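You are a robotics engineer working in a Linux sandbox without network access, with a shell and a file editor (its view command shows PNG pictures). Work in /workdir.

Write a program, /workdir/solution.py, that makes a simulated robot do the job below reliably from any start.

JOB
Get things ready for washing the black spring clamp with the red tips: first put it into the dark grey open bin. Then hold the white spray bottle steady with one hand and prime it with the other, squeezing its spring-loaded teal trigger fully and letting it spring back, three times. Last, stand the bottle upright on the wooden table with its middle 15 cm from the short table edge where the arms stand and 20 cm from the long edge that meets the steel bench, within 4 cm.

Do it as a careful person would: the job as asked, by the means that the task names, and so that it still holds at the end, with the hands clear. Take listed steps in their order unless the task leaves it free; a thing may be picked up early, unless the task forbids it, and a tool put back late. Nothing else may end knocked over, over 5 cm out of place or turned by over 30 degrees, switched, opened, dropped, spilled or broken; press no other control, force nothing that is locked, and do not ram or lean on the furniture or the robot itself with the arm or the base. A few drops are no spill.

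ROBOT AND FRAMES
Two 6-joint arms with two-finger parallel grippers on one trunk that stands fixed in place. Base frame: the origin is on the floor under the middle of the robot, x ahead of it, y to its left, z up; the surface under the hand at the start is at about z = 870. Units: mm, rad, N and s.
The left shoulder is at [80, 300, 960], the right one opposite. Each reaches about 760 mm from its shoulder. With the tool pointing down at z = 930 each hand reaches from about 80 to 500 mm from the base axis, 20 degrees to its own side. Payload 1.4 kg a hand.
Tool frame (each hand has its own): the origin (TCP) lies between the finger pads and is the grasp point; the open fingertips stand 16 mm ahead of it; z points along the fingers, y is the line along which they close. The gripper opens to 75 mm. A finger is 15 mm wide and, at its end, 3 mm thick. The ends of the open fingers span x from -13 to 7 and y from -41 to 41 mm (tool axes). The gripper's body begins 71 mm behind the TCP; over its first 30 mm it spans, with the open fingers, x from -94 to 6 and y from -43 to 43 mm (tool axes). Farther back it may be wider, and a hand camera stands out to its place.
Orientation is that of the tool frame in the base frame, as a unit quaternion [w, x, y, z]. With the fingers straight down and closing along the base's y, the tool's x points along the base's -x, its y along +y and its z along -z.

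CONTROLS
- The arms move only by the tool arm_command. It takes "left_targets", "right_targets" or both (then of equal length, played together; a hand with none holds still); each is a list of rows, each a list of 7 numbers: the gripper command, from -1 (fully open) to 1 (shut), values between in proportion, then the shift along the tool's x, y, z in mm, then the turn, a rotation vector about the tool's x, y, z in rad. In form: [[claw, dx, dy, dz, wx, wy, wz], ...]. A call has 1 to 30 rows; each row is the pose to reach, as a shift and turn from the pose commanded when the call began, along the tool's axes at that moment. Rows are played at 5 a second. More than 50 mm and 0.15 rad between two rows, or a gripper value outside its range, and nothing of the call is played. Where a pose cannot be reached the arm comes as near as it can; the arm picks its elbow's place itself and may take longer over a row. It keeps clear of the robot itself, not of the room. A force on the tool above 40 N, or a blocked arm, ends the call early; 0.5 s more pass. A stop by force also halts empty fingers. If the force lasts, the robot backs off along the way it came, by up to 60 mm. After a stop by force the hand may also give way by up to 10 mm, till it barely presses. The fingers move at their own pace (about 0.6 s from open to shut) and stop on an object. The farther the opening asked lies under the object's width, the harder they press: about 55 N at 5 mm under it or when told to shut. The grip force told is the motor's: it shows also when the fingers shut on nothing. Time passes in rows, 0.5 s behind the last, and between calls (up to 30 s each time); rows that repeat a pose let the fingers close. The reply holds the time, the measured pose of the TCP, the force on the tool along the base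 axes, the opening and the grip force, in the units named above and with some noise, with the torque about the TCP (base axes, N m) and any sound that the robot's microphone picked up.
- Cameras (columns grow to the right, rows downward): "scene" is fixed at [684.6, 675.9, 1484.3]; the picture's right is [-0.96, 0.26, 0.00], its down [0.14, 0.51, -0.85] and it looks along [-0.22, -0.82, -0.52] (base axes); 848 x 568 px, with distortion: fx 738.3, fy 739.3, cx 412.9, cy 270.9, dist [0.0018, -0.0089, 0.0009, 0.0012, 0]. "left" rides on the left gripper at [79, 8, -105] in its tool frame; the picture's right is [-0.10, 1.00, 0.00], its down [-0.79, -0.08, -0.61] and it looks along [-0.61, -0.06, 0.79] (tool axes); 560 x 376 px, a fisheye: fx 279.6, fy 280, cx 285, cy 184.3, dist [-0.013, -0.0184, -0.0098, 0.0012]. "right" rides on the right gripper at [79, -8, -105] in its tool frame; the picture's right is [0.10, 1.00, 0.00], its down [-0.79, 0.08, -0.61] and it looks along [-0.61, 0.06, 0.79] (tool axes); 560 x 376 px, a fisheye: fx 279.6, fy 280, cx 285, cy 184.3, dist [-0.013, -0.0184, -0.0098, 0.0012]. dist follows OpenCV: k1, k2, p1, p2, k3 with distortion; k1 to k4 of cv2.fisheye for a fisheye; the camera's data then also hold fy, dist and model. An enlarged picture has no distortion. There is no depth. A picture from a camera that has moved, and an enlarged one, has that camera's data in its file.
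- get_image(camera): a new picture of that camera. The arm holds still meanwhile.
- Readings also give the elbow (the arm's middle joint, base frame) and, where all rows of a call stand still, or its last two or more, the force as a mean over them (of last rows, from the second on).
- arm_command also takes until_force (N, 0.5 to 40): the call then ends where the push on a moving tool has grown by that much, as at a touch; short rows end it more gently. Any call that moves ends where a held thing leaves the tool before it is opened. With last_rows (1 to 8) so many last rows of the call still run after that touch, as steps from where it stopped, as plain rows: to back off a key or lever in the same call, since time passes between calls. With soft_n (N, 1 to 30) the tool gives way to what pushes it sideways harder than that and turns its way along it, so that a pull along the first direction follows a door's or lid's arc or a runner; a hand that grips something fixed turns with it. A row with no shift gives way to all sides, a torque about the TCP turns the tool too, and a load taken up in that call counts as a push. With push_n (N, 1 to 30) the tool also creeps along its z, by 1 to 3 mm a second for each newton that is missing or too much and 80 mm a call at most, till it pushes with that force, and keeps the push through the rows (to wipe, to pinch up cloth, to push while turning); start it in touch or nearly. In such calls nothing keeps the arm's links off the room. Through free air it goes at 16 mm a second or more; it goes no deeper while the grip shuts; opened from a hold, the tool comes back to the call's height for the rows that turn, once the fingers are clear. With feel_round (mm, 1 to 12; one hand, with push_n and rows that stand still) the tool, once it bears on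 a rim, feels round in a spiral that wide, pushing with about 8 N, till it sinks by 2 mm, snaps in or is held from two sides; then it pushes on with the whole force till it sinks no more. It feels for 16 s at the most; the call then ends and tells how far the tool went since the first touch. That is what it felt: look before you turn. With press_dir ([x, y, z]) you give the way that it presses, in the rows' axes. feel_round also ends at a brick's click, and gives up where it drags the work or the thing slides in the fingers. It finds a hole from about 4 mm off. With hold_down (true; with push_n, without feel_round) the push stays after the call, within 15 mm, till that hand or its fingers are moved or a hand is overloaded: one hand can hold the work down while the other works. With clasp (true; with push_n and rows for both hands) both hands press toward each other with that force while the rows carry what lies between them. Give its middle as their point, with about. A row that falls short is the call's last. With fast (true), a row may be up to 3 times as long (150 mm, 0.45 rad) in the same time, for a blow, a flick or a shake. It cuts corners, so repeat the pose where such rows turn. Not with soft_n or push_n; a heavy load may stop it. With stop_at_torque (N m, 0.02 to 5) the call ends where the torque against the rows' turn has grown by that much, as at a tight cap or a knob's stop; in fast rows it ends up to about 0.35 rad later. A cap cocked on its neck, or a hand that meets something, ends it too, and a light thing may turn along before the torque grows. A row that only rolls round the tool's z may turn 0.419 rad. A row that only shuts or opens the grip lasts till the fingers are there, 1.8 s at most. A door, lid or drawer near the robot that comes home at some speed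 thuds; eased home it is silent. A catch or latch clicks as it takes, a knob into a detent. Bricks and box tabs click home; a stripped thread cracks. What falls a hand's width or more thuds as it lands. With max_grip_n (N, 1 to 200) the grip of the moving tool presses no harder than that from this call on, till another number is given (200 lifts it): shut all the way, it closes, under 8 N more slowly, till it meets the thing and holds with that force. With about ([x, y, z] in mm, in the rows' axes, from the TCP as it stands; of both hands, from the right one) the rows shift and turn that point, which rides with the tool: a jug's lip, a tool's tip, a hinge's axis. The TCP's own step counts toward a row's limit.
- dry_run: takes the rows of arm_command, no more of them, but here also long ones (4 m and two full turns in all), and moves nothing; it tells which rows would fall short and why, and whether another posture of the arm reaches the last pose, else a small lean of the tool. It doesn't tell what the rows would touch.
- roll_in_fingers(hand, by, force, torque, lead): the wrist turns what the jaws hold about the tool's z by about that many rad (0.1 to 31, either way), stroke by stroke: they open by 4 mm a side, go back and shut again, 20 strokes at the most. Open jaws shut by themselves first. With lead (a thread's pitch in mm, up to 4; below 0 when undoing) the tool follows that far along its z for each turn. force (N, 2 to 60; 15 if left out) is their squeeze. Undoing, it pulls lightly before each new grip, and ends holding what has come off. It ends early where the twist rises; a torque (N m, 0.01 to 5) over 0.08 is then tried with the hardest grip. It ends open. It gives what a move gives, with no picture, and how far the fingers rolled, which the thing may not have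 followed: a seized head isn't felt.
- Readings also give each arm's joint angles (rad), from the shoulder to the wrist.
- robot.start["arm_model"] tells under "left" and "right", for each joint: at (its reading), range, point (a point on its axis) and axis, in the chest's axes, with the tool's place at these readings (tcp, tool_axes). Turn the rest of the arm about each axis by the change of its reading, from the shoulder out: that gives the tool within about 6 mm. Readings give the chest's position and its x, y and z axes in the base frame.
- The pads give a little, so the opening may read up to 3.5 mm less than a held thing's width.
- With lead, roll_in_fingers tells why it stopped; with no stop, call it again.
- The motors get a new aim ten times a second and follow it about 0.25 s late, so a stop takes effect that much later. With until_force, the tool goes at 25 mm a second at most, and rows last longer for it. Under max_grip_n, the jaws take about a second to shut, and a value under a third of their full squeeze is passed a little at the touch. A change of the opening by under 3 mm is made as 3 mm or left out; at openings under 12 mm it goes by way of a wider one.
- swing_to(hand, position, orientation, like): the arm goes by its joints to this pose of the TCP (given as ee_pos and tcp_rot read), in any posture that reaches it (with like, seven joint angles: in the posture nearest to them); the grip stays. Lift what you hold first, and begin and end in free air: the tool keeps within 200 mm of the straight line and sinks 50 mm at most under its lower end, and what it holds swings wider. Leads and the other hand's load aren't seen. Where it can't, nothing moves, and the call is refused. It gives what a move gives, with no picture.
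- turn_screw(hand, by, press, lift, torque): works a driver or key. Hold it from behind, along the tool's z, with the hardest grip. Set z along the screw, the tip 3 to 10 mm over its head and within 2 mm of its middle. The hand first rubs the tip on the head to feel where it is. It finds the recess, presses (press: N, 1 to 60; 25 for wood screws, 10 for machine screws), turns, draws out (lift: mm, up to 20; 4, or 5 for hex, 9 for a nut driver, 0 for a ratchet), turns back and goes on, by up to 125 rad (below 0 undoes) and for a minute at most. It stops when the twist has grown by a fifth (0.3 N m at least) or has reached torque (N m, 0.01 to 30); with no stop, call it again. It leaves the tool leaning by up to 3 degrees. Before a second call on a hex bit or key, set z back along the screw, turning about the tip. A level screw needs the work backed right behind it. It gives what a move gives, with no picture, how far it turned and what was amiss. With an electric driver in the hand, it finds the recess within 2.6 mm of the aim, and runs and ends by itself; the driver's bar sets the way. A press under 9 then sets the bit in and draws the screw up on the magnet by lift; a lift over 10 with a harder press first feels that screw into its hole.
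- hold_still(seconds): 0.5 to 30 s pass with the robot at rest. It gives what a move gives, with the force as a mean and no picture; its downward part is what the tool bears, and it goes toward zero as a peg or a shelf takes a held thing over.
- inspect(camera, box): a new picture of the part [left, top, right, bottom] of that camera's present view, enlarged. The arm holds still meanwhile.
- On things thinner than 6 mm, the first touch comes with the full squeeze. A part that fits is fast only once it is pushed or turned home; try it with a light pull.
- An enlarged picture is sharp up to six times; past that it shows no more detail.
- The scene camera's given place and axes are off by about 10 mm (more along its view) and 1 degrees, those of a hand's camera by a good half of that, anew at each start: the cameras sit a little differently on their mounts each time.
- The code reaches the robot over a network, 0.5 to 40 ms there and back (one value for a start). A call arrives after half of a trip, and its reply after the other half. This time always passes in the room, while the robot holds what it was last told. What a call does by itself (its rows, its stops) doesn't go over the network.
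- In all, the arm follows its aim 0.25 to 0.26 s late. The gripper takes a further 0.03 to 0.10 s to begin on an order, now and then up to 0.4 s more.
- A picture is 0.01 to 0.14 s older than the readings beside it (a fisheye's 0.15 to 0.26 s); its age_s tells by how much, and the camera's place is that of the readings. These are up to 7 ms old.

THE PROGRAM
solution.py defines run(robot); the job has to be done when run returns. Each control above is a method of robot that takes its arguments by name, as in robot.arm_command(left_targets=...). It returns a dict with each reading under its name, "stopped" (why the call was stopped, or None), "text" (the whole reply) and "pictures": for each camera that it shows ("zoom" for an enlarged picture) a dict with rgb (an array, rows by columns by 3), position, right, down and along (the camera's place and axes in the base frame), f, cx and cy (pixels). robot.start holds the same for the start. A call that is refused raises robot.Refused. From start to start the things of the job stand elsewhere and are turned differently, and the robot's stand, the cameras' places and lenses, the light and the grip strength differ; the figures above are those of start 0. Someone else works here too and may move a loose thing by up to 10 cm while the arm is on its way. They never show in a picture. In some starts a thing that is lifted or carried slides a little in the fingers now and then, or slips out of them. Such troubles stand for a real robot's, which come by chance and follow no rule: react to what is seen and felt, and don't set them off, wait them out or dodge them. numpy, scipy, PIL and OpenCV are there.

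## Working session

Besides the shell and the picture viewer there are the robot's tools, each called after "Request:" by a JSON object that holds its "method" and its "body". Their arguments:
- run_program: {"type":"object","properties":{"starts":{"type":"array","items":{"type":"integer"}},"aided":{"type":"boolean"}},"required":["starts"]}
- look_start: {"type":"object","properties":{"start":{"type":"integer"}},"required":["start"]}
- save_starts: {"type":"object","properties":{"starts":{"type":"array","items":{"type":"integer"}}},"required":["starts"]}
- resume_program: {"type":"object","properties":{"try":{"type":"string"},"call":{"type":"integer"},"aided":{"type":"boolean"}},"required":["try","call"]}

Start 0 reads:
time_s: 0.0
left_ee_pos: [398.4, 301.6, 885.3]
left_tcp_rot: [0.003, 0.002, 1.0, 0.003]
left_force: [0.3, -0.5, 0.2]
left_wrist_torque: [-0.02, -0.02, 0.03]
left_width: 75.0
left_grip_force: 0.1
left_joint angles: [-0.002, 0.466, 0.0, 1.627, 1.042, 1.578, -0.003]
left_elbow: [198.2, 300.0, 1195.9]
right_ee_pos: [393.5, -302.7, 884.1]
right_tcp_rot: [-0.008, -0.001, 1.0, -0.004]
right_force: [0.5, -0.3, 0.0]
right_wrist_torque: [0.0, 0.01, -0.01]
right_width: 75.0
right_grip_force: 0.0
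right_joint angles: [-0.003, 0.469, 0.0, 1.63, 1.058, 1.578, -0.005]
right_elbow: [199.1, -300.8, 1195.0]
chest position: [-0.1, 0.1, 960.0]
chest axes: [[1.0, 0.0, 0.0], [0.0, 1.0, 0.0], [0.0, 0.0, 1.0]]
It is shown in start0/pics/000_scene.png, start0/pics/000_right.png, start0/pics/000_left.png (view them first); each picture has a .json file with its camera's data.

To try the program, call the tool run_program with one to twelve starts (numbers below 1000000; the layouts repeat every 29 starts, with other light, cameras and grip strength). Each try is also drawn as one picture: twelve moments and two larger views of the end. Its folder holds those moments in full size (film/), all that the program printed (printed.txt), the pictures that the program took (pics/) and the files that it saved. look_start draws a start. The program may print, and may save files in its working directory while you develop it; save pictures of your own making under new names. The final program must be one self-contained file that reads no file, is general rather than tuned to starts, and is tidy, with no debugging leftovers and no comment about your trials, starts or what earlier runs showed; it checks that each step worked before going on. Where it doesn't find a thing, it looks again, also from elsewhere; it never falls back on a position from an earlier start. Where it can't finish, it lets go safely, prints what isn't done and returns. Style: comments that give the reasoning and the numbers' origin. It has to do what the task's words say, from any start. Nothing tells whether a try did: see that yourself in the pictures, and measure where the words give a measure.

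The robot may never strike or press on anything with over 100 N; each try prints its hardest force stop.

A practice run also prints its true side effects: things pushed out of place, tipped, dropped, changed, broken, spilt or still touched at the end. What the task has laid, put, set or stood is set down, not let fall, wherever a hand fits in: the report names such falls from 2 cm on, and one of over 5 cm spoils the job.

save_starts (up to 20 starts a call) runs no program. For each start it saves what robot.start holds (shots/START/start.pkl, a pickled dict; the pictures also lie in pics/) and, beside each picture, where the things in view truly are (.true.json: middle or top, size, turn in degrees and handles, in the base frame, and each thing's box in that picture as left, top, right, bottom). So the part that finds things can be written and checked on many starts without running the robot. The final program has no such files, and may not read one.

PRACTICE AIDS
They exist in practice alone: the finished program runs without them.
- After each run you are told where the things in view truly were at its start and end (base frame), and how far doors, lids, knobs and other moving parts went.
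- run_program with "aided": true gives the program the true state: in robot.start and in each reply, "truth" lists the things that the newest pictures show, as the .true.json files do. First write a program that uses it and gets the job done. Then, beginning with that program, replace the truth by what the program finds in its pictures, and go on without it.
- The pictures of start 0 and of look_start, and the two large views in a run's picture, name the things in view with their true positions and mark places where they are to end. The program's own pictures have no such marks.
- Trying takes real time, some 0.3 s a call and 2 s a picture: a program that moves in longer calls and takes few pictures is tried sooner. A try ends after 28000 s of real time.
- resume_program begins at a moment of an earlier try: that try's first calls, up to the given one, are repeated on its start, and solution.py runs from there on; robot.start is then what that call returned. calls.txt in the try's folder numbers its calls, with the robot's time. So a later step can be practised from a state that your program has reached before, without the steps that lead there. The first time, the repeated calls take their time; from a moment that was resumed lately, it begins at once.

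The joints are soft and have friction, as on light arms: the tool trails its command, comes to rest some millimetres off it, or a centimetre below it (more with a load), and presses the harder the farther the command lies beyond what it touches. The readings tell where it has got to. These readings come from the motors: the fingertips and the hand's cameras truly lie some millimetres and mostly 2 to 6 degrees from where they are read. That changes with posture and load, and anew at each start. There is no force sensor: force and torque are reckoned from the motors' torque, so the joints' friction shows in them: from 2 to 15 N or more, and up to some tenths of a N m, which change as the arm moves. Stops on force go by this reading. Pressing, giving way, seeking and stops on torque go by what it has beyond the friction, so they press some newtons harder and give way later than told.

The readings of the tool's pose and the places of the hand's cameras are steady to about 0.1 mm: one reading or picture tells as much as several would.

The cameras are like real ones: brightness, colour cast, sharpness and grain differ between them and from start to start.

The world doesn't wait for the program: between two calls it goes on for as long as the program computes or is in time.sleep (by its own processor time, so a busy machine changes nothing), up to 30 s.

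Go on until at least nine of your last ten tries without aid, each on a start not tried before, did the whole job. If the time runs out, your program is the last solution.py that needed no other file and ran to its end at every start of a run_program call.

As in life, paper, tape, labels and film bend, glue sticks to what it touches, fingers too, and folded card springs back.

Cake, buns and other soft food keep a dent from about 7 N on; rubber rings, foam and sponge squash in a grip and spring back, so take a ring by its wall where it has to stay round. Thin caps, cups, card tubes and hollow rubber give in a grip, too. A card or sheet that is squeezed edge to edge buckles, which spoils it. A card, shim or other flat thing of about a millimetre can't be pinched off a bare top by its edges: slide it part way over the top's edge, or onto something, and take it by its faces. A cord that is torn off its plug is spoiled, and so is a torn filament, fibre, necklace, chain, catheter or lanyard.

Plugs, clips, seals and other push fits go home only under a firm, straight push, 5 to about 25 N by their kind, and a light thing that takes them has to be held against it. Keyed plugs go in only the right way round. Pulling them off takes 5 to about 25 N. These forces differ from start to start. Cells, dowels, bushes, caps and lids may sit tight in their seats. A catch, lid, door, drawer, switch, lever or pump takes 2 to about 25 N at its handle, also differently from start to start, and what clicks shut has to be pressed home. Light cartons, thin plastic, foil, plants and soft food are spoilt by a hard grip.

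```bash
cd /workdir; ls -laR . | head -50; nproc; free -g; python3 -c "import sys, cv2, numpy, scipy; print(sys.version, cv2.__version__, numpy.__version__, scipy.__version__)"; for f in start0/pics/*.json; do echo $f; cat $f; echo; done
```

```text
.:
total 16
drwxr-xr-x  4 agent agent 4096 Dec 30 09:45 .
drwxr-xr-x 22 root  root  4096 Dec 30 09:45 ..
drwxr-xr-x  2 agent agent 4096 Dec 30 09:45 pics
drwxr-xr-x  3 agent agent 4096 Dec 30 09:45 start0

./pics:
total 8
drwxr-xr-x 2 agent agent 4096 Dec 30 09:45 .
drwxr-xr-x 4 agent agent 4096 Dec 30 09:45 ..

./start0:
total 12
drwxr-xr-x 3 agent agent 4096 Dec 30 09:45 .
drwxr-xr-x 4 agent agent 4096 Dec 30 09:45 ..
drwxr-xr-x 2 agent agent 4096 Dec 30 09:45 pics

./start0/pics:
total 1264
drwxr-xr-x 2 agent agent   4096 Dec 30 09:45 .
drwxr-xr-x 3 agent agent   4096 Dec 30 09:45 ..
-rw-r--r-- 1 agent agent    270 Jan  1  1970 000_left.json
-rw-r--r-- 1 agent agent 253797 Jan  1  1970 000_left.png
-rw-r--r-- 1 agent agent    272 Jan  1  1970 000_right.json
-rw-r--r-- 1 agent agent 277610 Jan  1  1970 000_right.png
-rw-r--r-- 1 agent agent    273 Jan  1  1970 000_scene.json
-rw-r--r-- 1 agent agent 738418 Jan  1  1970 000_scene.png
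2
               total        used        free      shared  buff/cache   available
Mem:               3           0           3           0           0           3
Swap:              0           0           0
3.13.15 (main, Aug  5 2026, 12:25:43) [GCC 15.3.0] 4.12.0 2.3.5 1.16.1
start0/pics/000_left.json
{"position": [319.0, 307.8, 990.3], "right": [0.1, 0.9949, 0.0073], "down": [0.7822, -0.0831, 0.6175], "along": [0.6149, -0.0561, -0.7865], "f": 279.6, "cx": 285.0, "cy": 184.3, "fy": 280.0, "dist": [-0.013, -0.0184, -0.0098, 0.0012], "model": "fisheye", "age_s": 0.215}
start0/pics/000_right.json
{"position": [315.5, -310.0, 990.2], "right": [-0.0992, 0.995, -0.0053], "down": [0.7957, 0.0825, 0.6001], "along": [0.5976, 0.0554, -0.7999], "f": 279.6, "cx": 285.0, "cy": 184.3, "fy": 280.0, "dist": [-0.013, -0.0184, -0.0098, 0.0012], "model": "fisheye", "age_s": 0.21}
start0/pics/000_scene.json
{"position": [684.6, 675.9, 1484.3], "right": [-0.965, 0.2622, 0.0], "down": [0.1373, 0.5054, -0.8519], "along": [-0.2233, -0.8221, -0.5238], "f": 738.3, "cx": 412.9, "cy": 270.9, "fy": 739.3, "dist": [0.0018, -0.0089, 0.0009, 0.0012, 0], "model": "radial", "age_s": 0.045}
```

View /workdir/start0/pics/000_scene.png

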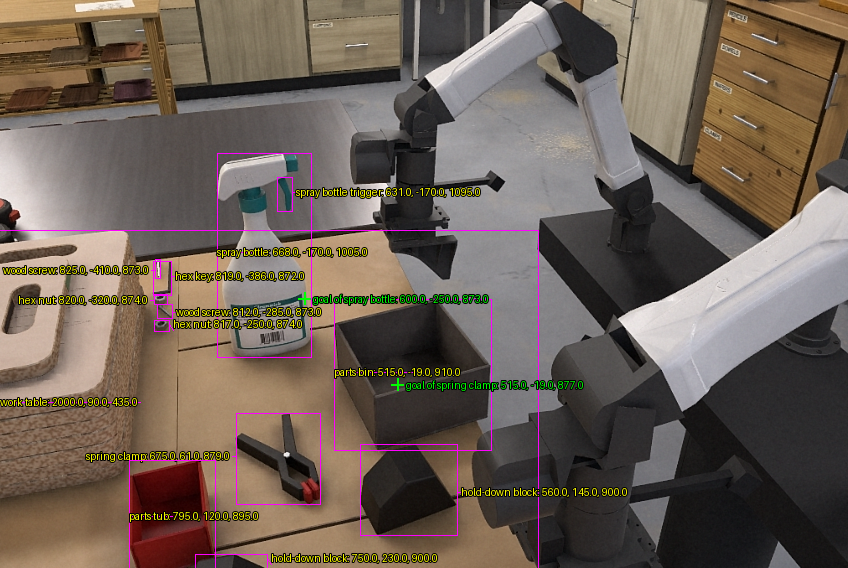

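View /workdir/start0/pics/000_left.png

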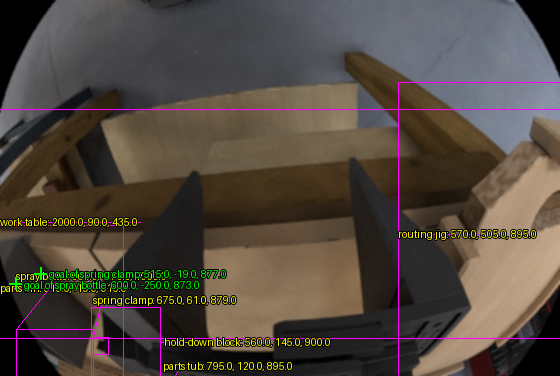

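View /workdir/start0/pics/000_right.png

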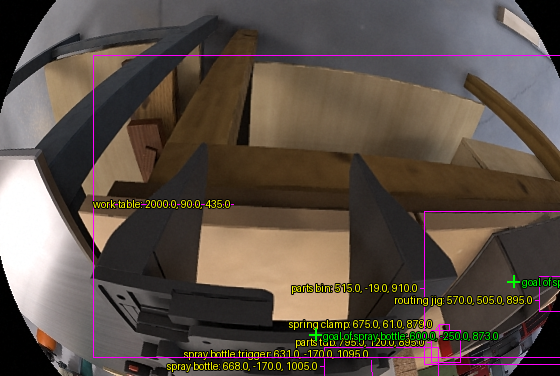

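Request:
{"method": "save_starts", "body": {"starts": [0,1,2,3,4,5,6,7,8,9,10,11,12,13,14,15,16,17,18,19]}}

```text
shots/0: start.pkl, pics/000_scene.true.json, pics/000_right.true.json, pics/000_left.true.json
shots/1: start.pkl, pics/000_scene.true.json, pics/000_right.true.json, pics/000_left.true.json
shots/2: start.pkl, pics/000_scene.true.json, pics/000_right.true.json, pics/000_left.true.json
shots/3: start.pkl, pics/000_scene.true.json, pics/000_right.true.json, pics/000_left.true.json
shots/4: start.pkl, pics/000_scene.true.json, pics/000_right.true.json, pics/000_left.true.json
shots/5: start.pkl, pics/000_scene.true.json, pics/000_right.true.json, pics/000_left.true.json
shots/6: start.pkl, pics/000_scene.true.json, pics/000_right.true.json, pics/000_left.true.json
shots/7: start.pkl, pics/000_scene.true.json, pics/000_right.true.json, pics/000_left.true.json
shots/8: start.pkl, pics/000_scene.true.json, pics/000_right.true.json, pics/000_left.true.json
shots/9: start.pkl, pics/000_scene.true.json, pics/000_right.true.json, pics/000_left.true.json
shots/10: start.pkl, pics/000_scene.true.json, pics/000_right.true.json, pics/000_left.true.json
shots/11: start.pkl, pics/000_scene.true.json, pics/000_right.true.json, pics/000_left.true.json
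shots/12: start.pkl, pics/000_scene.true.json, pics/000_right.true.json, pics/000_left.true.json
shots/13: start.pkl, pics/000_scene.true.json, pics/000_right.true.json, pics/000_left.true.json
shots/14: start.pkl, pics/000_scene.true.json, pics/000_right.true.json, pics/000_left.true.json
shots/15: start.pkl, pics/000_scene.true.json, pics/000_right.true.json, pics/000_left.true.json
shots/16: start.pkl, pics/000_scene.true.json, pics/000_right.true.json, pics/000_left.true.json
shots/17: start.pkl, pics/000_scene.true.json, pics/000_right.true.json, pics/000_left.true.json
shots/18: start.pkl, pics/000_scene.true.json, pics/000_right.true.json, pics/000_left.true.json
shots/19: start.pkl, pics/000_scene.true.json, pics/000_right.true.json, pics/000_left.true.json
```

```bash
cd /workdir; ls -R shots/0; cat shots/0/pics/000_scene.true.json; python3 -c "
import pickle
d=pickle.load(open('shots/0/start.pkl','rb'))
for k,v in d.items():
    if k=='pictures':
        for c,p in v.items():
            print(c,{a:(b.shape if hasattr(b,'shape') else b) for a,b in p.items()})
    else: print(k,repr(v))
"
```

```text
shots/0:
pics
start.pkl

shots/0/pics:
000_left.json
000_left.png
000_left.true.json
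000_right.json
000_right.png
000_right.true.json
000_scene.json
000_scene.png
000_scene.true.json
{"time_s": 0.0, "things": [{"name": "spring clamp", "centre": [675.0, 61.0, 879.0], "size": [66.0, 122.0, 18.0], "yaw": 20.0, "tilt": 0, "foot_top_z": [870.0, 888.0], "box": [236, 413, 320, 504]}, {"name": "parts bin", "centre": [515.0, -19.0, 910.0], "size": [150.0, 140.0, 80.0], "yaw": 97.0, "tilt": 0, "foot_top_z": [870.0, 950.0], "box": [334, 299, 491, 450]}, {"name": "spray bottle", "centre": [668.0, -170.0, 1005.0], "size": [111.0, 58.0, 270.0], "yaw": 0.0, "tilt": 0, "foot_top_z": [870.0, 1140.0], "box": [217, 153, 311, 357]}, {"name": "spray bottle trigger", "centre": [631.0, -170.0, 1095.0], "handles": [[624.0, -170.0, 1090.0]], "moves": "turns", "axis": [0.0, -1.0, 0.0], "pivot": [635.0, -170.0, 1118.0], "now": -0.0, "shut_open": [0.0, 20.0], "box": [277, 177, 292, 211]}, {"name": "work table", "centre": [2000.0, 90.0, 435.0], "size": [3100.0, 1080.0, 870.0], "yaw": 0.0, "tilt": 0, "foot_top_z": [0.0, 870.0], "box": [-28, 230, 538, 570]}, {"name": "hold-down block", "centre": [560.0, 145.0, 900.0], "size": [90.0, 50.0, 60.0], "yaw": 10.0, "tilt": 0, "foot_top_z": [870.0, 930.0], "box": [360, 444, 457, 535]}, {"name": "routing jig", "centre": [570.0, 505.0, 895.0], "size": [408.0, 234.0, 50.0], "yaw": -2.0, "tilt": 0, "foot_top_z": [870.0, 920.0]}, {"name": "hold-down block", "centre": [750.0, 230.0, 900.0], "size": [90.0, 50.0, 60.0], "yaw": 170.0, "tilt": 0, "foot_top_z": [870.0, 930.0], "box": [195, 554, 267, 569]}, {"name": "wood screw", "centre": [812.0, -285.0, 873.0], "size": [9.0, 35.0, 8.0], "yaw": 30.0, "tilt": 3, "foot_top_z": [868.0, 878.0], "box": [157, 304, 172, 318]}, {"name": "hex key", "centre": [819.0, -386.0, 872.0], "size": [26.0, 92.0, 4.0], "yaw":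 0.0, "tilt": 0, "foot_top_z": [870.0, 874.0], "box": [153, 261, 171, 295]}, {"name": "hex nut", "centre": [820.0, -320.0, 874.0], "size": [19.0, 16.0, 8.0], "yaw": 20.0, "tilt": 0, "foot_top_z": [870.0, 878.0], "box": [154, 294, 167, 304]}, {"name": "hex nut", "centre": [817.0, -250.0, 874.0], "size": [19.0, 16.0, 8.0], "yaw": 0.0, "tilt": 0, "foot_top_z": [870.0, 878.0], "box": [154, 320, 169, 331]}, {"name": "parts tub", "centre": [795.0, 120.0, 895.0], "size": [70.0, 90.0, 50.0], "yaw": 3.0, "tilt": 0, "foot_top_z": [870.0, 920.0], "box": [129, 460, 215, 569]}, {"name": "wood screw", "centre": [825.0, -410.0, 873.0], "size": [9.0, 50.0, 8.0], "yaw": 4.0, "tilt": 2, "foot_top_z": [868.0, 878.0], "box": [155, 259, 160, 278]}]}stopped None
text 'time_s: 0.0\nleft_ee_pos: [398.4, 301.6, 885.3]\nleft_tcp_rot: [0.003, 0.002, 1.0, 0.003]\nleft_force: [0.3, -0.5, 0.2]\nleft_wrist_torque: [-0.02, -0.02, 0.03]\nleft_width: 75.0\nleft_grip_force: 0.1\nleft_joint angles: [-0.002, 0.466, 0.0, 1.627, 1.042, 1.578, -0.003]\nleft_elbow: [198.2, 300.0, 1195.9]\nright_ee_pos: [393.5, -302.7, 884.1]\nright_tcp_rot: [-0.008, -0.001, 1.0, -0.004]\nright_force: [0.5, -0.3, 0.0]\nright_wrist_torque: [0.0, 0.01, -0.01]\nright_width: 75.0\nright_grip_force: 0.0\nright_joint angles: [-0.003, 0.469, 0.0, 1.63, 1.058, 1.578, -0.005]\nright_elbow: [199.1, -300.8, 1195.0]\nchest position: [-0.1, 0.1, 960.0]\nchest axes: [[1.0, 0.0, 0.0], [0.0, 1.0, 0.0], [0.0, 0.0, 1.0]]'
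time_s 0.0
left_ee_pos [398.4, 301.6, 885.3]
left_tcp_rot [0.003, 0.002, 1.0, 0.003]
left_force [0.3, -0.5, 0.2]
left_wrist_torque [-0.02, -0.02, 0.03]
left_width 75.0
left_grip_force 0.1
left_joint angles [-0.002, 0.466, 0.0, 1.627, 1.042, 1.578, -0.003]
left_elbow [198.2, 300.0, 1195.9]
right_ee_pos [393.5, -302.7, 884.1]
right_tcp_rot [-0.008, -0.001, 1.0, -0.004]
right_force [0.5, -0.3, 0.0]
right_wrist_torque [0.0, 0.01, -0.01]
right_width 75.0
right_grip_force 0.0
right_joint angles [-0.003, 0.469, 0.0, 1.63, 1.058, 1.578, -0.005]
right_elbow [199.1, -300.8, 1195.0]
chest position [-0.1, 0.1, 960.0]
chest axes [[1.0, 0.0, 0.0], [0.0, 1.0, 0.0], [0.0, 0.0, 1.0]]
scene {'position': (3,), 'right': (3,), 'down': (3,), 'along': (3,), 'f': 738.3, 'cx': 412.9, 'cy': 270.9, 'fy': 739.3, 'dist': (5,), 'model': 'radial', 'age_s': 0.045, 'rgb': (568, 848, 3)}
right {'position': (3,), 'right': (3,), 'down': (3,), 'along': (3,), 'f': 279.6, 'cx': 285.0, 'cy': 184.3, 'fy': 280.0, 'dist': (4,), 'model': 'fisheye', 'age_s': 0.21, 'rgb': (376, 560, 3)}
left {'position': (3,), 'right': (3,), 'down': (3,), 'along': (3,), 'f': 279.6, 'cx': 285.0, 'cy': 184.3, 'fy': 280.0, 'dist': (4,), 'model': 'fisheye', 'age_s': 0.215, 'rgb': (376, 560, 3)}
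arm_model {'left': {'at': [-0.00087, 0.4653, 0.0, 1.627, 1.04266, 1.57708, -0.00384], 'range': [[-2.58309, 3.01942], [-1.53589, 2.05949], [0.0, 0.0], [0.03491, 3.05433], [-1.53589, 1.53589], [0.03491, 3.10669], [-2.05949, 2.05949]], 'point': [[60.0, 300.0, -40.9], [80.0, 300.0, 0.0], [80.0, 300.0, 0.0], [198.4, 300.1, 235.9], [440.8, 300.3, 165.9], [480.8, 300.4, 92.2], [441.5, 300.6, 56.6]], 'axis': [[0.0, 0.0, -1.0], [-0.0009, 1.0, 0.0], [0.0, 0.0, 0.0], [-0.0009, 1.0, 0.0], [-0.0009, 1.0, 0.0], [1.0, 0.0009, 0.0067], [-0.0067, -0.0064, 1.0]], 'slides': [False, False, False, False, False, False, False], 'tcp': [398.4, 301.5, -74.7], 'tool_axes': [[-1.0, 0.003, -0.0067], [0.003, 1.0, 0.0064], [0.0067, 0.0064, -1.0]]}, 'right': {'at': [-0.00384, 0.46897, 0.0, 1.63014, 1.05767, 1.57778, -0.00489], 'range': [[-2.58309, 3.01942], [-1.53589, 2.05949], [0.0, 0.0], [0.03491, 3.05433], [-1.53589, 1.53589], [0.03491, 3.10669], [-2.05949, 2.05949]], 'point': [[60.0, -300.0, -40.9], [80.0, -300.1, 0.0], [80.0, -300.1, 0.0], [199.3, -300.5, 235.5], [441.2, -301.4, 163.8], [479.5, -301.6, 89.2], [439.5, -301.7, 54.5]], 'axis': [[0.0, 0.0, 1.0], [0.0038, 1.0, 0.0], [0.0, 0.0, 0.0], [0.0038, 1.0, 0.0], [0.0038, 1.0, 0.0], [-0.9999, 0.0038, 0.0151], [-0.0151, -0.0069, -0.9999]], 'slides': [False, False, False, False, False, False, False], 'tcp': [393.5, -302.6, -75.8], 'tool_axes': [[-0.9999, -0.0011, 0.0152], [-0.0012, 1.0, -0.0069], [-0.0151, -0.0069, -0.9999]]}}
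```

Request:
{"method": "save_starts", "body": {"starts": [20,21,22,23,24,25,26,27,28,29,30,31,32,33,34,35,36,37,38,39]}}

```text
shots/20: start.pkl, pics/000_scene.true.json, pics/000_right.true.json, pics/000_left.true.json
shots/21: start.pkl, pics/000_scene.true.json, pics/000_right.true.json, pics/000_left.true.json
shots/22: start.pkl, pics/000_scene.true.json, pics/000_right.true.json, pics/000_left.true.json
shots/23: start.pkl, pics/000_scene.true.json, pics/000_right.true.json, pics/000_left.true.json
shots/24: start.pkl, pics/000_scene.true.json, pics/000_right.true.json, pics/000_left.true.json
shots/25: start.pkl, pics/000_scene.true.json, pics/000_right.true.json, pics/000_left.true.json
shots/26: start.pkl, pics/000_scene.true.json, pics/000_right.true.json, pics/000_left.true.json
shots/27: start.pkl, pics/000_scene.true.json, pics/000_right.true.json, pics/000_left.true.json
shots/28: start.pkl, pics/000_scene.true.json, pics/000_right.true.json, pics/000_left.true.json
shots/29: start.pkl, pics/000_scene.true.json, pics/000_right.true.json, pics/000_left.true.json
shots/30: start.pkl, pics/000_scene.true.json, pics/000_right.true.json, pics/000_left.true.json
shots/31: start.pkl, pics/000_scene.true.json, pics/000_right.true.json, pics/000_left.true.json
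shots/32: start.pkl, pics/000_scene.true.json, pics/000_right.true.json, pics/000_left.true.json
shots/33: start.pkl, pics/000_scene.true.json, pics/000_right.true.json, pics/000_left.true.json
shots/34: start.pkl, pics/000_scene.true.json, pics/000_right.true.json, pics/000_left.true.json
shots/35: start.pkl, pics/000_scene.true.json, pics/000_right.true.json, pics/000_left.true.json
shots/36: start.pkl, pics/000_scene.true.json, pics/000_right.true.json, pics/000_left.true.json
shots/37: start.pkl, pics/000_scene.true.json, pics/000_right.true.json, pics/000_left.true.json
shots/38: start.pkl, pics/000_scene.true.json, pics/000_right.true.json, pics/000_left.true.json
shots/39: start.pkl, pics/000_scene.true.json, pics/000_right.true.json, pics/000_left.true.json
```

```bash
cd /workdir; python3 -c "
import pickle,json,numpy as np
np.set_printoptions(precision=2,suppress=True)
for s in range(40):
    d=pickle.load(open(f'shots/{s}/start.pkl','rb'))
    T={}
    for c in ['left','right','scene']:
        t=json.load(open(f'shots/{s}/pics/000_{c}.true.json'))['things']
        for x in t: T[x['name']]=x
    f=lambda n:(T[n]['centre'],T[n].get('yaw')) if n in T else None
    print(s,'clamp',f('spring clamp'),'bin',f('parts bin'),'bot',f('spray bottle'),'tab',f('work table'),'cam',d['pictures']['scene']['position'], d['pictures']['scene']['along'])
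"
python3 -c "
from PIL import Image
for k in range(0,4):
    im=Image.new('RGB',(1696,1704))
    for i in range(6):
        im.paste(Image.open(f'/workdir/shots/{k*6+i}/pics/000_scene.png'),((i%2)*848,(i//2)*568))
    im.save(f'/tmp/m{k}.png')
"
```

```text
0 clamp ([675.0, 61.0, 879.0], 20.0) bin ([515.0, -19.0, 910.0], 97.0) bot ([668.0, -170.0, 1005.0], 0.0) tab ([2000.0, 90.0, 435.0], 0.0) cam [ 684.6  675.9 1484.3] [-0.22 -0.82 -0.52]
1 clamp ([691.0, 160.0, 879.0], 80.0) bin ([625.0, 18.0, 910.0], -92.0) bot ([668.0, -120.0, 1005.0], 0.0) tab ([2000.0, 140.0, 435.0], 0.0) cam [ 691.6  708.  1482.4] [-0.17 -0.84 -0.51]
2 clamp ([739.0, 220.0, 879.0], 80.0) bin ([655.0, 3.0, 910.0], 5.0) bot ([668.0, -120.0, 1005.0], 0.0) tab ([2000.0, 140.0, 435.0], 0.0) cam [ 258.7 -496.1 1673.9] [ 0.31  0.54 -0.78]
3 clamp ([691.0, 270.0, 879.0], 80.0) bin ([563.0, 101.0, 910.0], -136.0) bot ([668.0, -120.0, 1005.0], 0.0) tab ([2000.0, 140.0, 435.0], 0.0) cam [ 723.4 1041.1 1676.8] [-0.17 -0.83 -0.53]
4 clamp ([741.0, 270.0, 879.0], 80.0) bin ([674.0, 130.0, 910.0], 3.0) bot ([668.0, -70.0, 1005.0], 0.0) tab ([2000.0, 190.0, 435.0], 0.0) cam [ 554.2 1059.7 1680.3] [ 0.02 -0.85 -0.53]
5 clamp ([697.0, 165.0, 879.0], 166.0) bin ([609.0, -32.0, 910.0], 153.0) bot ([668.0, -170.0, 1005.0], 0.0) tab ([2000.0, 90.0, 435.0], 0.0) cam [ 251.2 -452.1 1701.7] [ 0.34  0.46 -0.82]
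6 clamp ([749.0, 220.0, 879.0], 80.0) bin ([705.0, 44.0, 910.0], 99.0) bot ([668.0, -120.0, 1005.0], 0.0) tab ([2000.0, 140.0, 435.0], 0.0) cam [ 244.7  609.7 1545.4] [ 0.37 -0.67 -0.65]
7 clamp ([747.0, 220.0, 879.0], 80.0) bin ([699.0, 10.0, 910.0], -2.0) bot ([668.0, -120.0, 1005.0], 0.0) tab ([2000.0, 140.0, 435.0], 0.0) cam [  71.1  645.2 1936.7] [ 0.39 -0.5  -0.77]
8 clamp ([720.0, 220.0, 879.0], 80.0) bin ([533.0, 10.0, 910.0], -82.0) bot ([668.0, -120.0, 1005.0], 0.0) tab ([2000.0, 140.0, 435.0], 0.0) cam [1108.   787.5 1774.2] [-0.47 -0.6  -0.64]
9 clamp ([741.0, 264.0, 879.0], 80.0) bin ([575.0, 37.0, 910.0], -129.0) bot ([718.0, -120.0, 1005.0], 0.0) tab ([2050.0, 140.0, 435.0], 0.0) cam [ 575.1  501.4 1790.4] [-0.03 -0.53 -0.85]
10 clamp ([684.0, 140.0, 879.0], 7.0) bin ([525.0, 12.0, 910.0], 92.0) bot ([668.0, -70.0, 1005.0], 0.0) tab ([2000.0, 190.0, 435.0], 0.0) cam [ 100.  -640.8 1953. ] [ 0.32  0.53 -0.78]
11 clamp ([764.0, 270.0, 879.0], 80.0) bin ([677.0, 106.0, 910.0], 35.0) bot ([668.0, -70.0, 1005.0], 0.0) tab ([2000.0, 190.0, 435.0], 0.0) cam [ 747.5  682.4 1602.7] [-0.17 -0.7  -0.69]
12 clamp ([691.0, 178.0, 879.0], 80.0) bin ([522.0, 24.0, 910.0], -101.0) bot ([668.0, -120.0, 1005.0], 0.0) tab ([2000.0, 140.0, 435.0], 0.0) cam [-118.8 -575.4 1870.5] [ 0.52  0.48 -0.7 ]
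13 clamp ([691.0, 257.0, 879.0], 80.0) bin ([610.0, 14.0, 910.0], 86.0) bot ([668.0, -120.0, 1005.0], 0.0) tab ([2000.0, 140.0, 435.0], 0.0) cam [ 321.9  531.1 1695.2] [ 0.26 -0.57 -0.78]
14 clamp ([806.0, 223.0, 879.0], -3.0) bin ([613.0, 85.0, 910.0], -170.0) bot ([768.0, -20.0, 1005.0], 0.0) tab ([2100.0, 240.0, 435.0], 0.0) cam [ 629.8 1402.1 1858.7] [-0.02 -0.85 -0.52]
15 clamp ([691.0, 208.0, 879.0], 80.0) bin ([687.0, 12.0, 910.0], 140.0) bot ([668.0, -170.0, 1005.0], 0.0) tab ([2000.0, 90.0, 435.0], 0.0) cam [  58.2 -538.6 1999.9] [ 0.39  0.43 -0.82]
16 clamp ([691.0, 131.0, 879.0], 80.0) bin ([632.0, -7.0, 910.0], 2.0) bot ([668.0, -170.0, 1005.0], 0.0) tab ([2000.0, 90.0, 435.0], 0.0) cam [ 447.  1024.2 1646.6] [ 0.08 -0.87 -0.48]
17 clamp ([691.0, 268.0, 879.0], 80.0) bin ([571.0, 108.0, 910.0], 176.0) bot ([668.0, -120.0, 1005.0], 0.0) tab ([2000.0, 140.0, 435.0], 0.0) cam [  62.  -622.6 1996. ] [ 0.36  0.5  -0.79]
18 clamp ([691.0, 267.0, 879.0], 80.0) bin ([649.0, 40.0, 910.0], 160.0) bot ([668.0, -120.0, 1005.0], 0.0) tab ([2000.0, 140.0, 435.0], 0.0) cam [ 267.8 -391.8 1771.9] [ 0.34  0.49 -0.8 ]
19 clamp ([751.0, 220.0, 879.0], 80.0) bin ([697.0, 69.0, 910.0], -9.0) bot ([668.0, -120.0, 1005.0], 0.0) tab ([2000.0, 140.0, 435.0], 0.0) cam [ 274.1  954.7 1723.5] [ 0.25 -0.76 -0.6 ]
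20 clamp ([741.0, 130.0, 879.0], 80.0) bin ([599.0, -39.0, 910.0], 4.0) bot ([718.0, -170.0, 1005.0], 0.0) tab ([2050.0, 90.0, 435.0], 0.0) cam [ 637.8  713.2 1511.9] [-0.08 -0.85 -0.52]
21 clamp ([739.0, 170.0, 879.0], 80.0) bin ([674.0, 30.0, 910.0], 97.0) bot ([668.0, -170.0, 1005.0], 0.0) tab ([2000.0, 90.0, 435.0], 0.0) cam [ 602.6 1340.4 1930.1] [-0.02 -0.84 -0.54]
22 clamp ([691.0, 206.0, 879.0], 80.0) bin ([674.0, 2.0, 910.0], 36.0) bot ([668.0, -170.0, 1005.0], 0.0) tab ([2000.0, 90.0, 435.0], 0.0) cam [ 129.5 -490.2 1587.1] [ 0.48  0.53 -0.7 ]
23 clamp ([737.0, 170.0, 879.0], 80.0) bin ([602.0, -12.0, 910.0], -58.0) bot ([668.0, -170.0, 1005.0], 0.0) tab ([2000.0, 90.0, 435.0], 0.0) cam [ 212.   547.4 1596.6] [ 0.38 -0.61 -0.69]
24 clamp ([692.0, 261.0, 879.0], 170.0) bin ([536.0, 154.0, 910.0], 16.0) bot ([668.0, -70.0, 1005.0], 0.0) tab ([2000.0, 190.0, 435.0], 0.0) cam [ 324.7 -533.6 1720.7] [ 0.17  0.58 -0.79]
25 clamp ([691.0, 274.0, 879.0], 80.0) bin ([723.0, 48.0, 910.0], 52.0) bot ([668.0, -120.0, 1005.0], 0.0) tab ([2000.0, 140.0, 435.0], 0.0) cam [ 399.9 -641.6 1590.1] [ 0.18  0.78 -0.59]
26 clamp ([694.0, 340.0, 879.0], -126.0) bin ([691.0, 73.0, 910.0], 52.0) bot ([668.0, -120.0, 1005.0], 0.0) tab ([2000.0, 140.0, 435.0], 0.0) cam [ 156.4 -469.4 1655.3] [ 0.42  0.52 -0.74]
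27 clamp ([691.0, 264.0, 879.0], 80.0) bin ([531.0, 28.0, 910.0], 99.0) bot ([668.0, -120.0, 1005.0], 0.0) tab ([2000.0, 140.0, 435.0], 0.0) cam [ 216.4 -563.4 1662.3] [ 0.3   0.61 -0.73]
28 clamp ([725.0, 170.0, 879.0], 80.0) bin ([572.0, 26.0, 910.0], -172.0) bot ([668.0, -170.0, 1005.0], 0.0) tab ([2000.0, 90.0, 435.0], 0.0) cam [ 180.9  450.6 1661.1] [ 0.4  -0.52 -0.76]
29 clamp ([675.0, 61.0, 879.0], 20.0) bin ([515.0, -19.0, 910.0], 97.0) bot ([668.0, -170.0, 1005.0], 0.0) tab ([2000.0, 90.0, 435.0], 0.0) cam [ 955.3 -449.2 1568.6] [-0.58  0.52 -0.62]
30 clamp ([691.0, 160.0, 879.0], 80.0) bin ([625.0, 18.0, 910.0], -92.0) bot ([668.0, -120.0, 1005.0], 0.0) tab ([2000.0, 140.0, 435.0], 0.0) cam [ 194.6 -520.1 1616. ] [ 0.39  0.58 -0.72]
31 clamp ([739.0, 220.0, 879.0], 80.0) bin ([655.0, 3.0, 910.0], 5.0) bot ([668.0, -120.0, 1005.0], 0.0) tab ([2000.0, 140.0, 435.0], 0.0) cam [ -16.4 -682.  1845.7] [ 0.44  0.56 -0.7 ]
32 clamp ([691.0, 270.0, 879.0], 80.0) bin ([563.0, 101.0, 910.0], -136.0) bot ([668.0, -120.0, 1005.0], 0.0) tab ([2000.0, 140.0, 435.0], 0.0) cam [ 768.4  654.1 1594.3] [-0.27 -0.67 -0.69]
33 clamp ([741.0, 270.0, 879.0], 80.0) bin ([674.0, 130.0, 910.0], 3.0) bot ([668.0, -70.0, 1005.0], 0.0) tab ([2000.0, 190.0, 435.0], 0.0) cam [ 645.1 1049.9 1693.3] [-0.05 -0.84 -0.55]
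34 clamp ([697.0, 165.0, 879.0], 166.0) bin ([609.0, -32.0, 910.0], 153.0) bot ([668.0, -170.0, 1005.0], 0.0) tab ([2000.0, 90.0, 435.0], 0.0) cam [ 635.9 1007.  1677.6] [-0.08 -0.85 -0.52]
35 clamp ([749.0, 220.0, 879.0], 80.0) bin ([705.0, 44.0, 910.0], 99.0) bot ([668.0, -120.0, 1005.0], 0.0) tab ([2000.0, 140.0, 435.0], 0.0) cam [ 152.   692.6 1942.2] [ 0.33 -0.54 -0.77]
36 clamp ([747.0, 220.0, 879.0], 80.0) bin ([699.0, 10.0, 910.0], -2.0) bot ([668.0, -120.0, 1005.0], 0.0) tab ([2000.0, 140.0, 435.0], 0.0) cam [ 244.   564.8 1594.8] [ 0.37 -0.61 -0.7 ]
37 clamp ([720.0, 220.0, 879.0], 80.0) bin ([533.0, 10.0, 910.0], -82.0) bot ([668.0, -120.0, 1005.0], 0.0) tab ([2000.0, 140.0, 435.0], 0.0) cam [ 360.9 -608.  1640.8] [ 0.17  0.74 -0.65]
38 clamp ([741.0, 264.0, 879.0], 80.0) bin ([575.0, 37.0, 910.0], -129.0) bot ([718.0, -120.0, 1005.0], 0.0) tab ([2050.0, 140.0, 435.0], 0.0) cam [ 754.  -557.9 1714.2] [-0.23  0.63 -0.74]
39 clamp ([684.0, 140.0, 879.0], 7.0) bin ([525.0, 12.0, 910.0], 92.0) bot ([668.0, -70.0, 1005.0], 0.0) tab ([2000.0, 190.0, 435.0], 0.0) cam [ 494.7 -462.2 1739.4] [-0.   0.6 -0.8]
```

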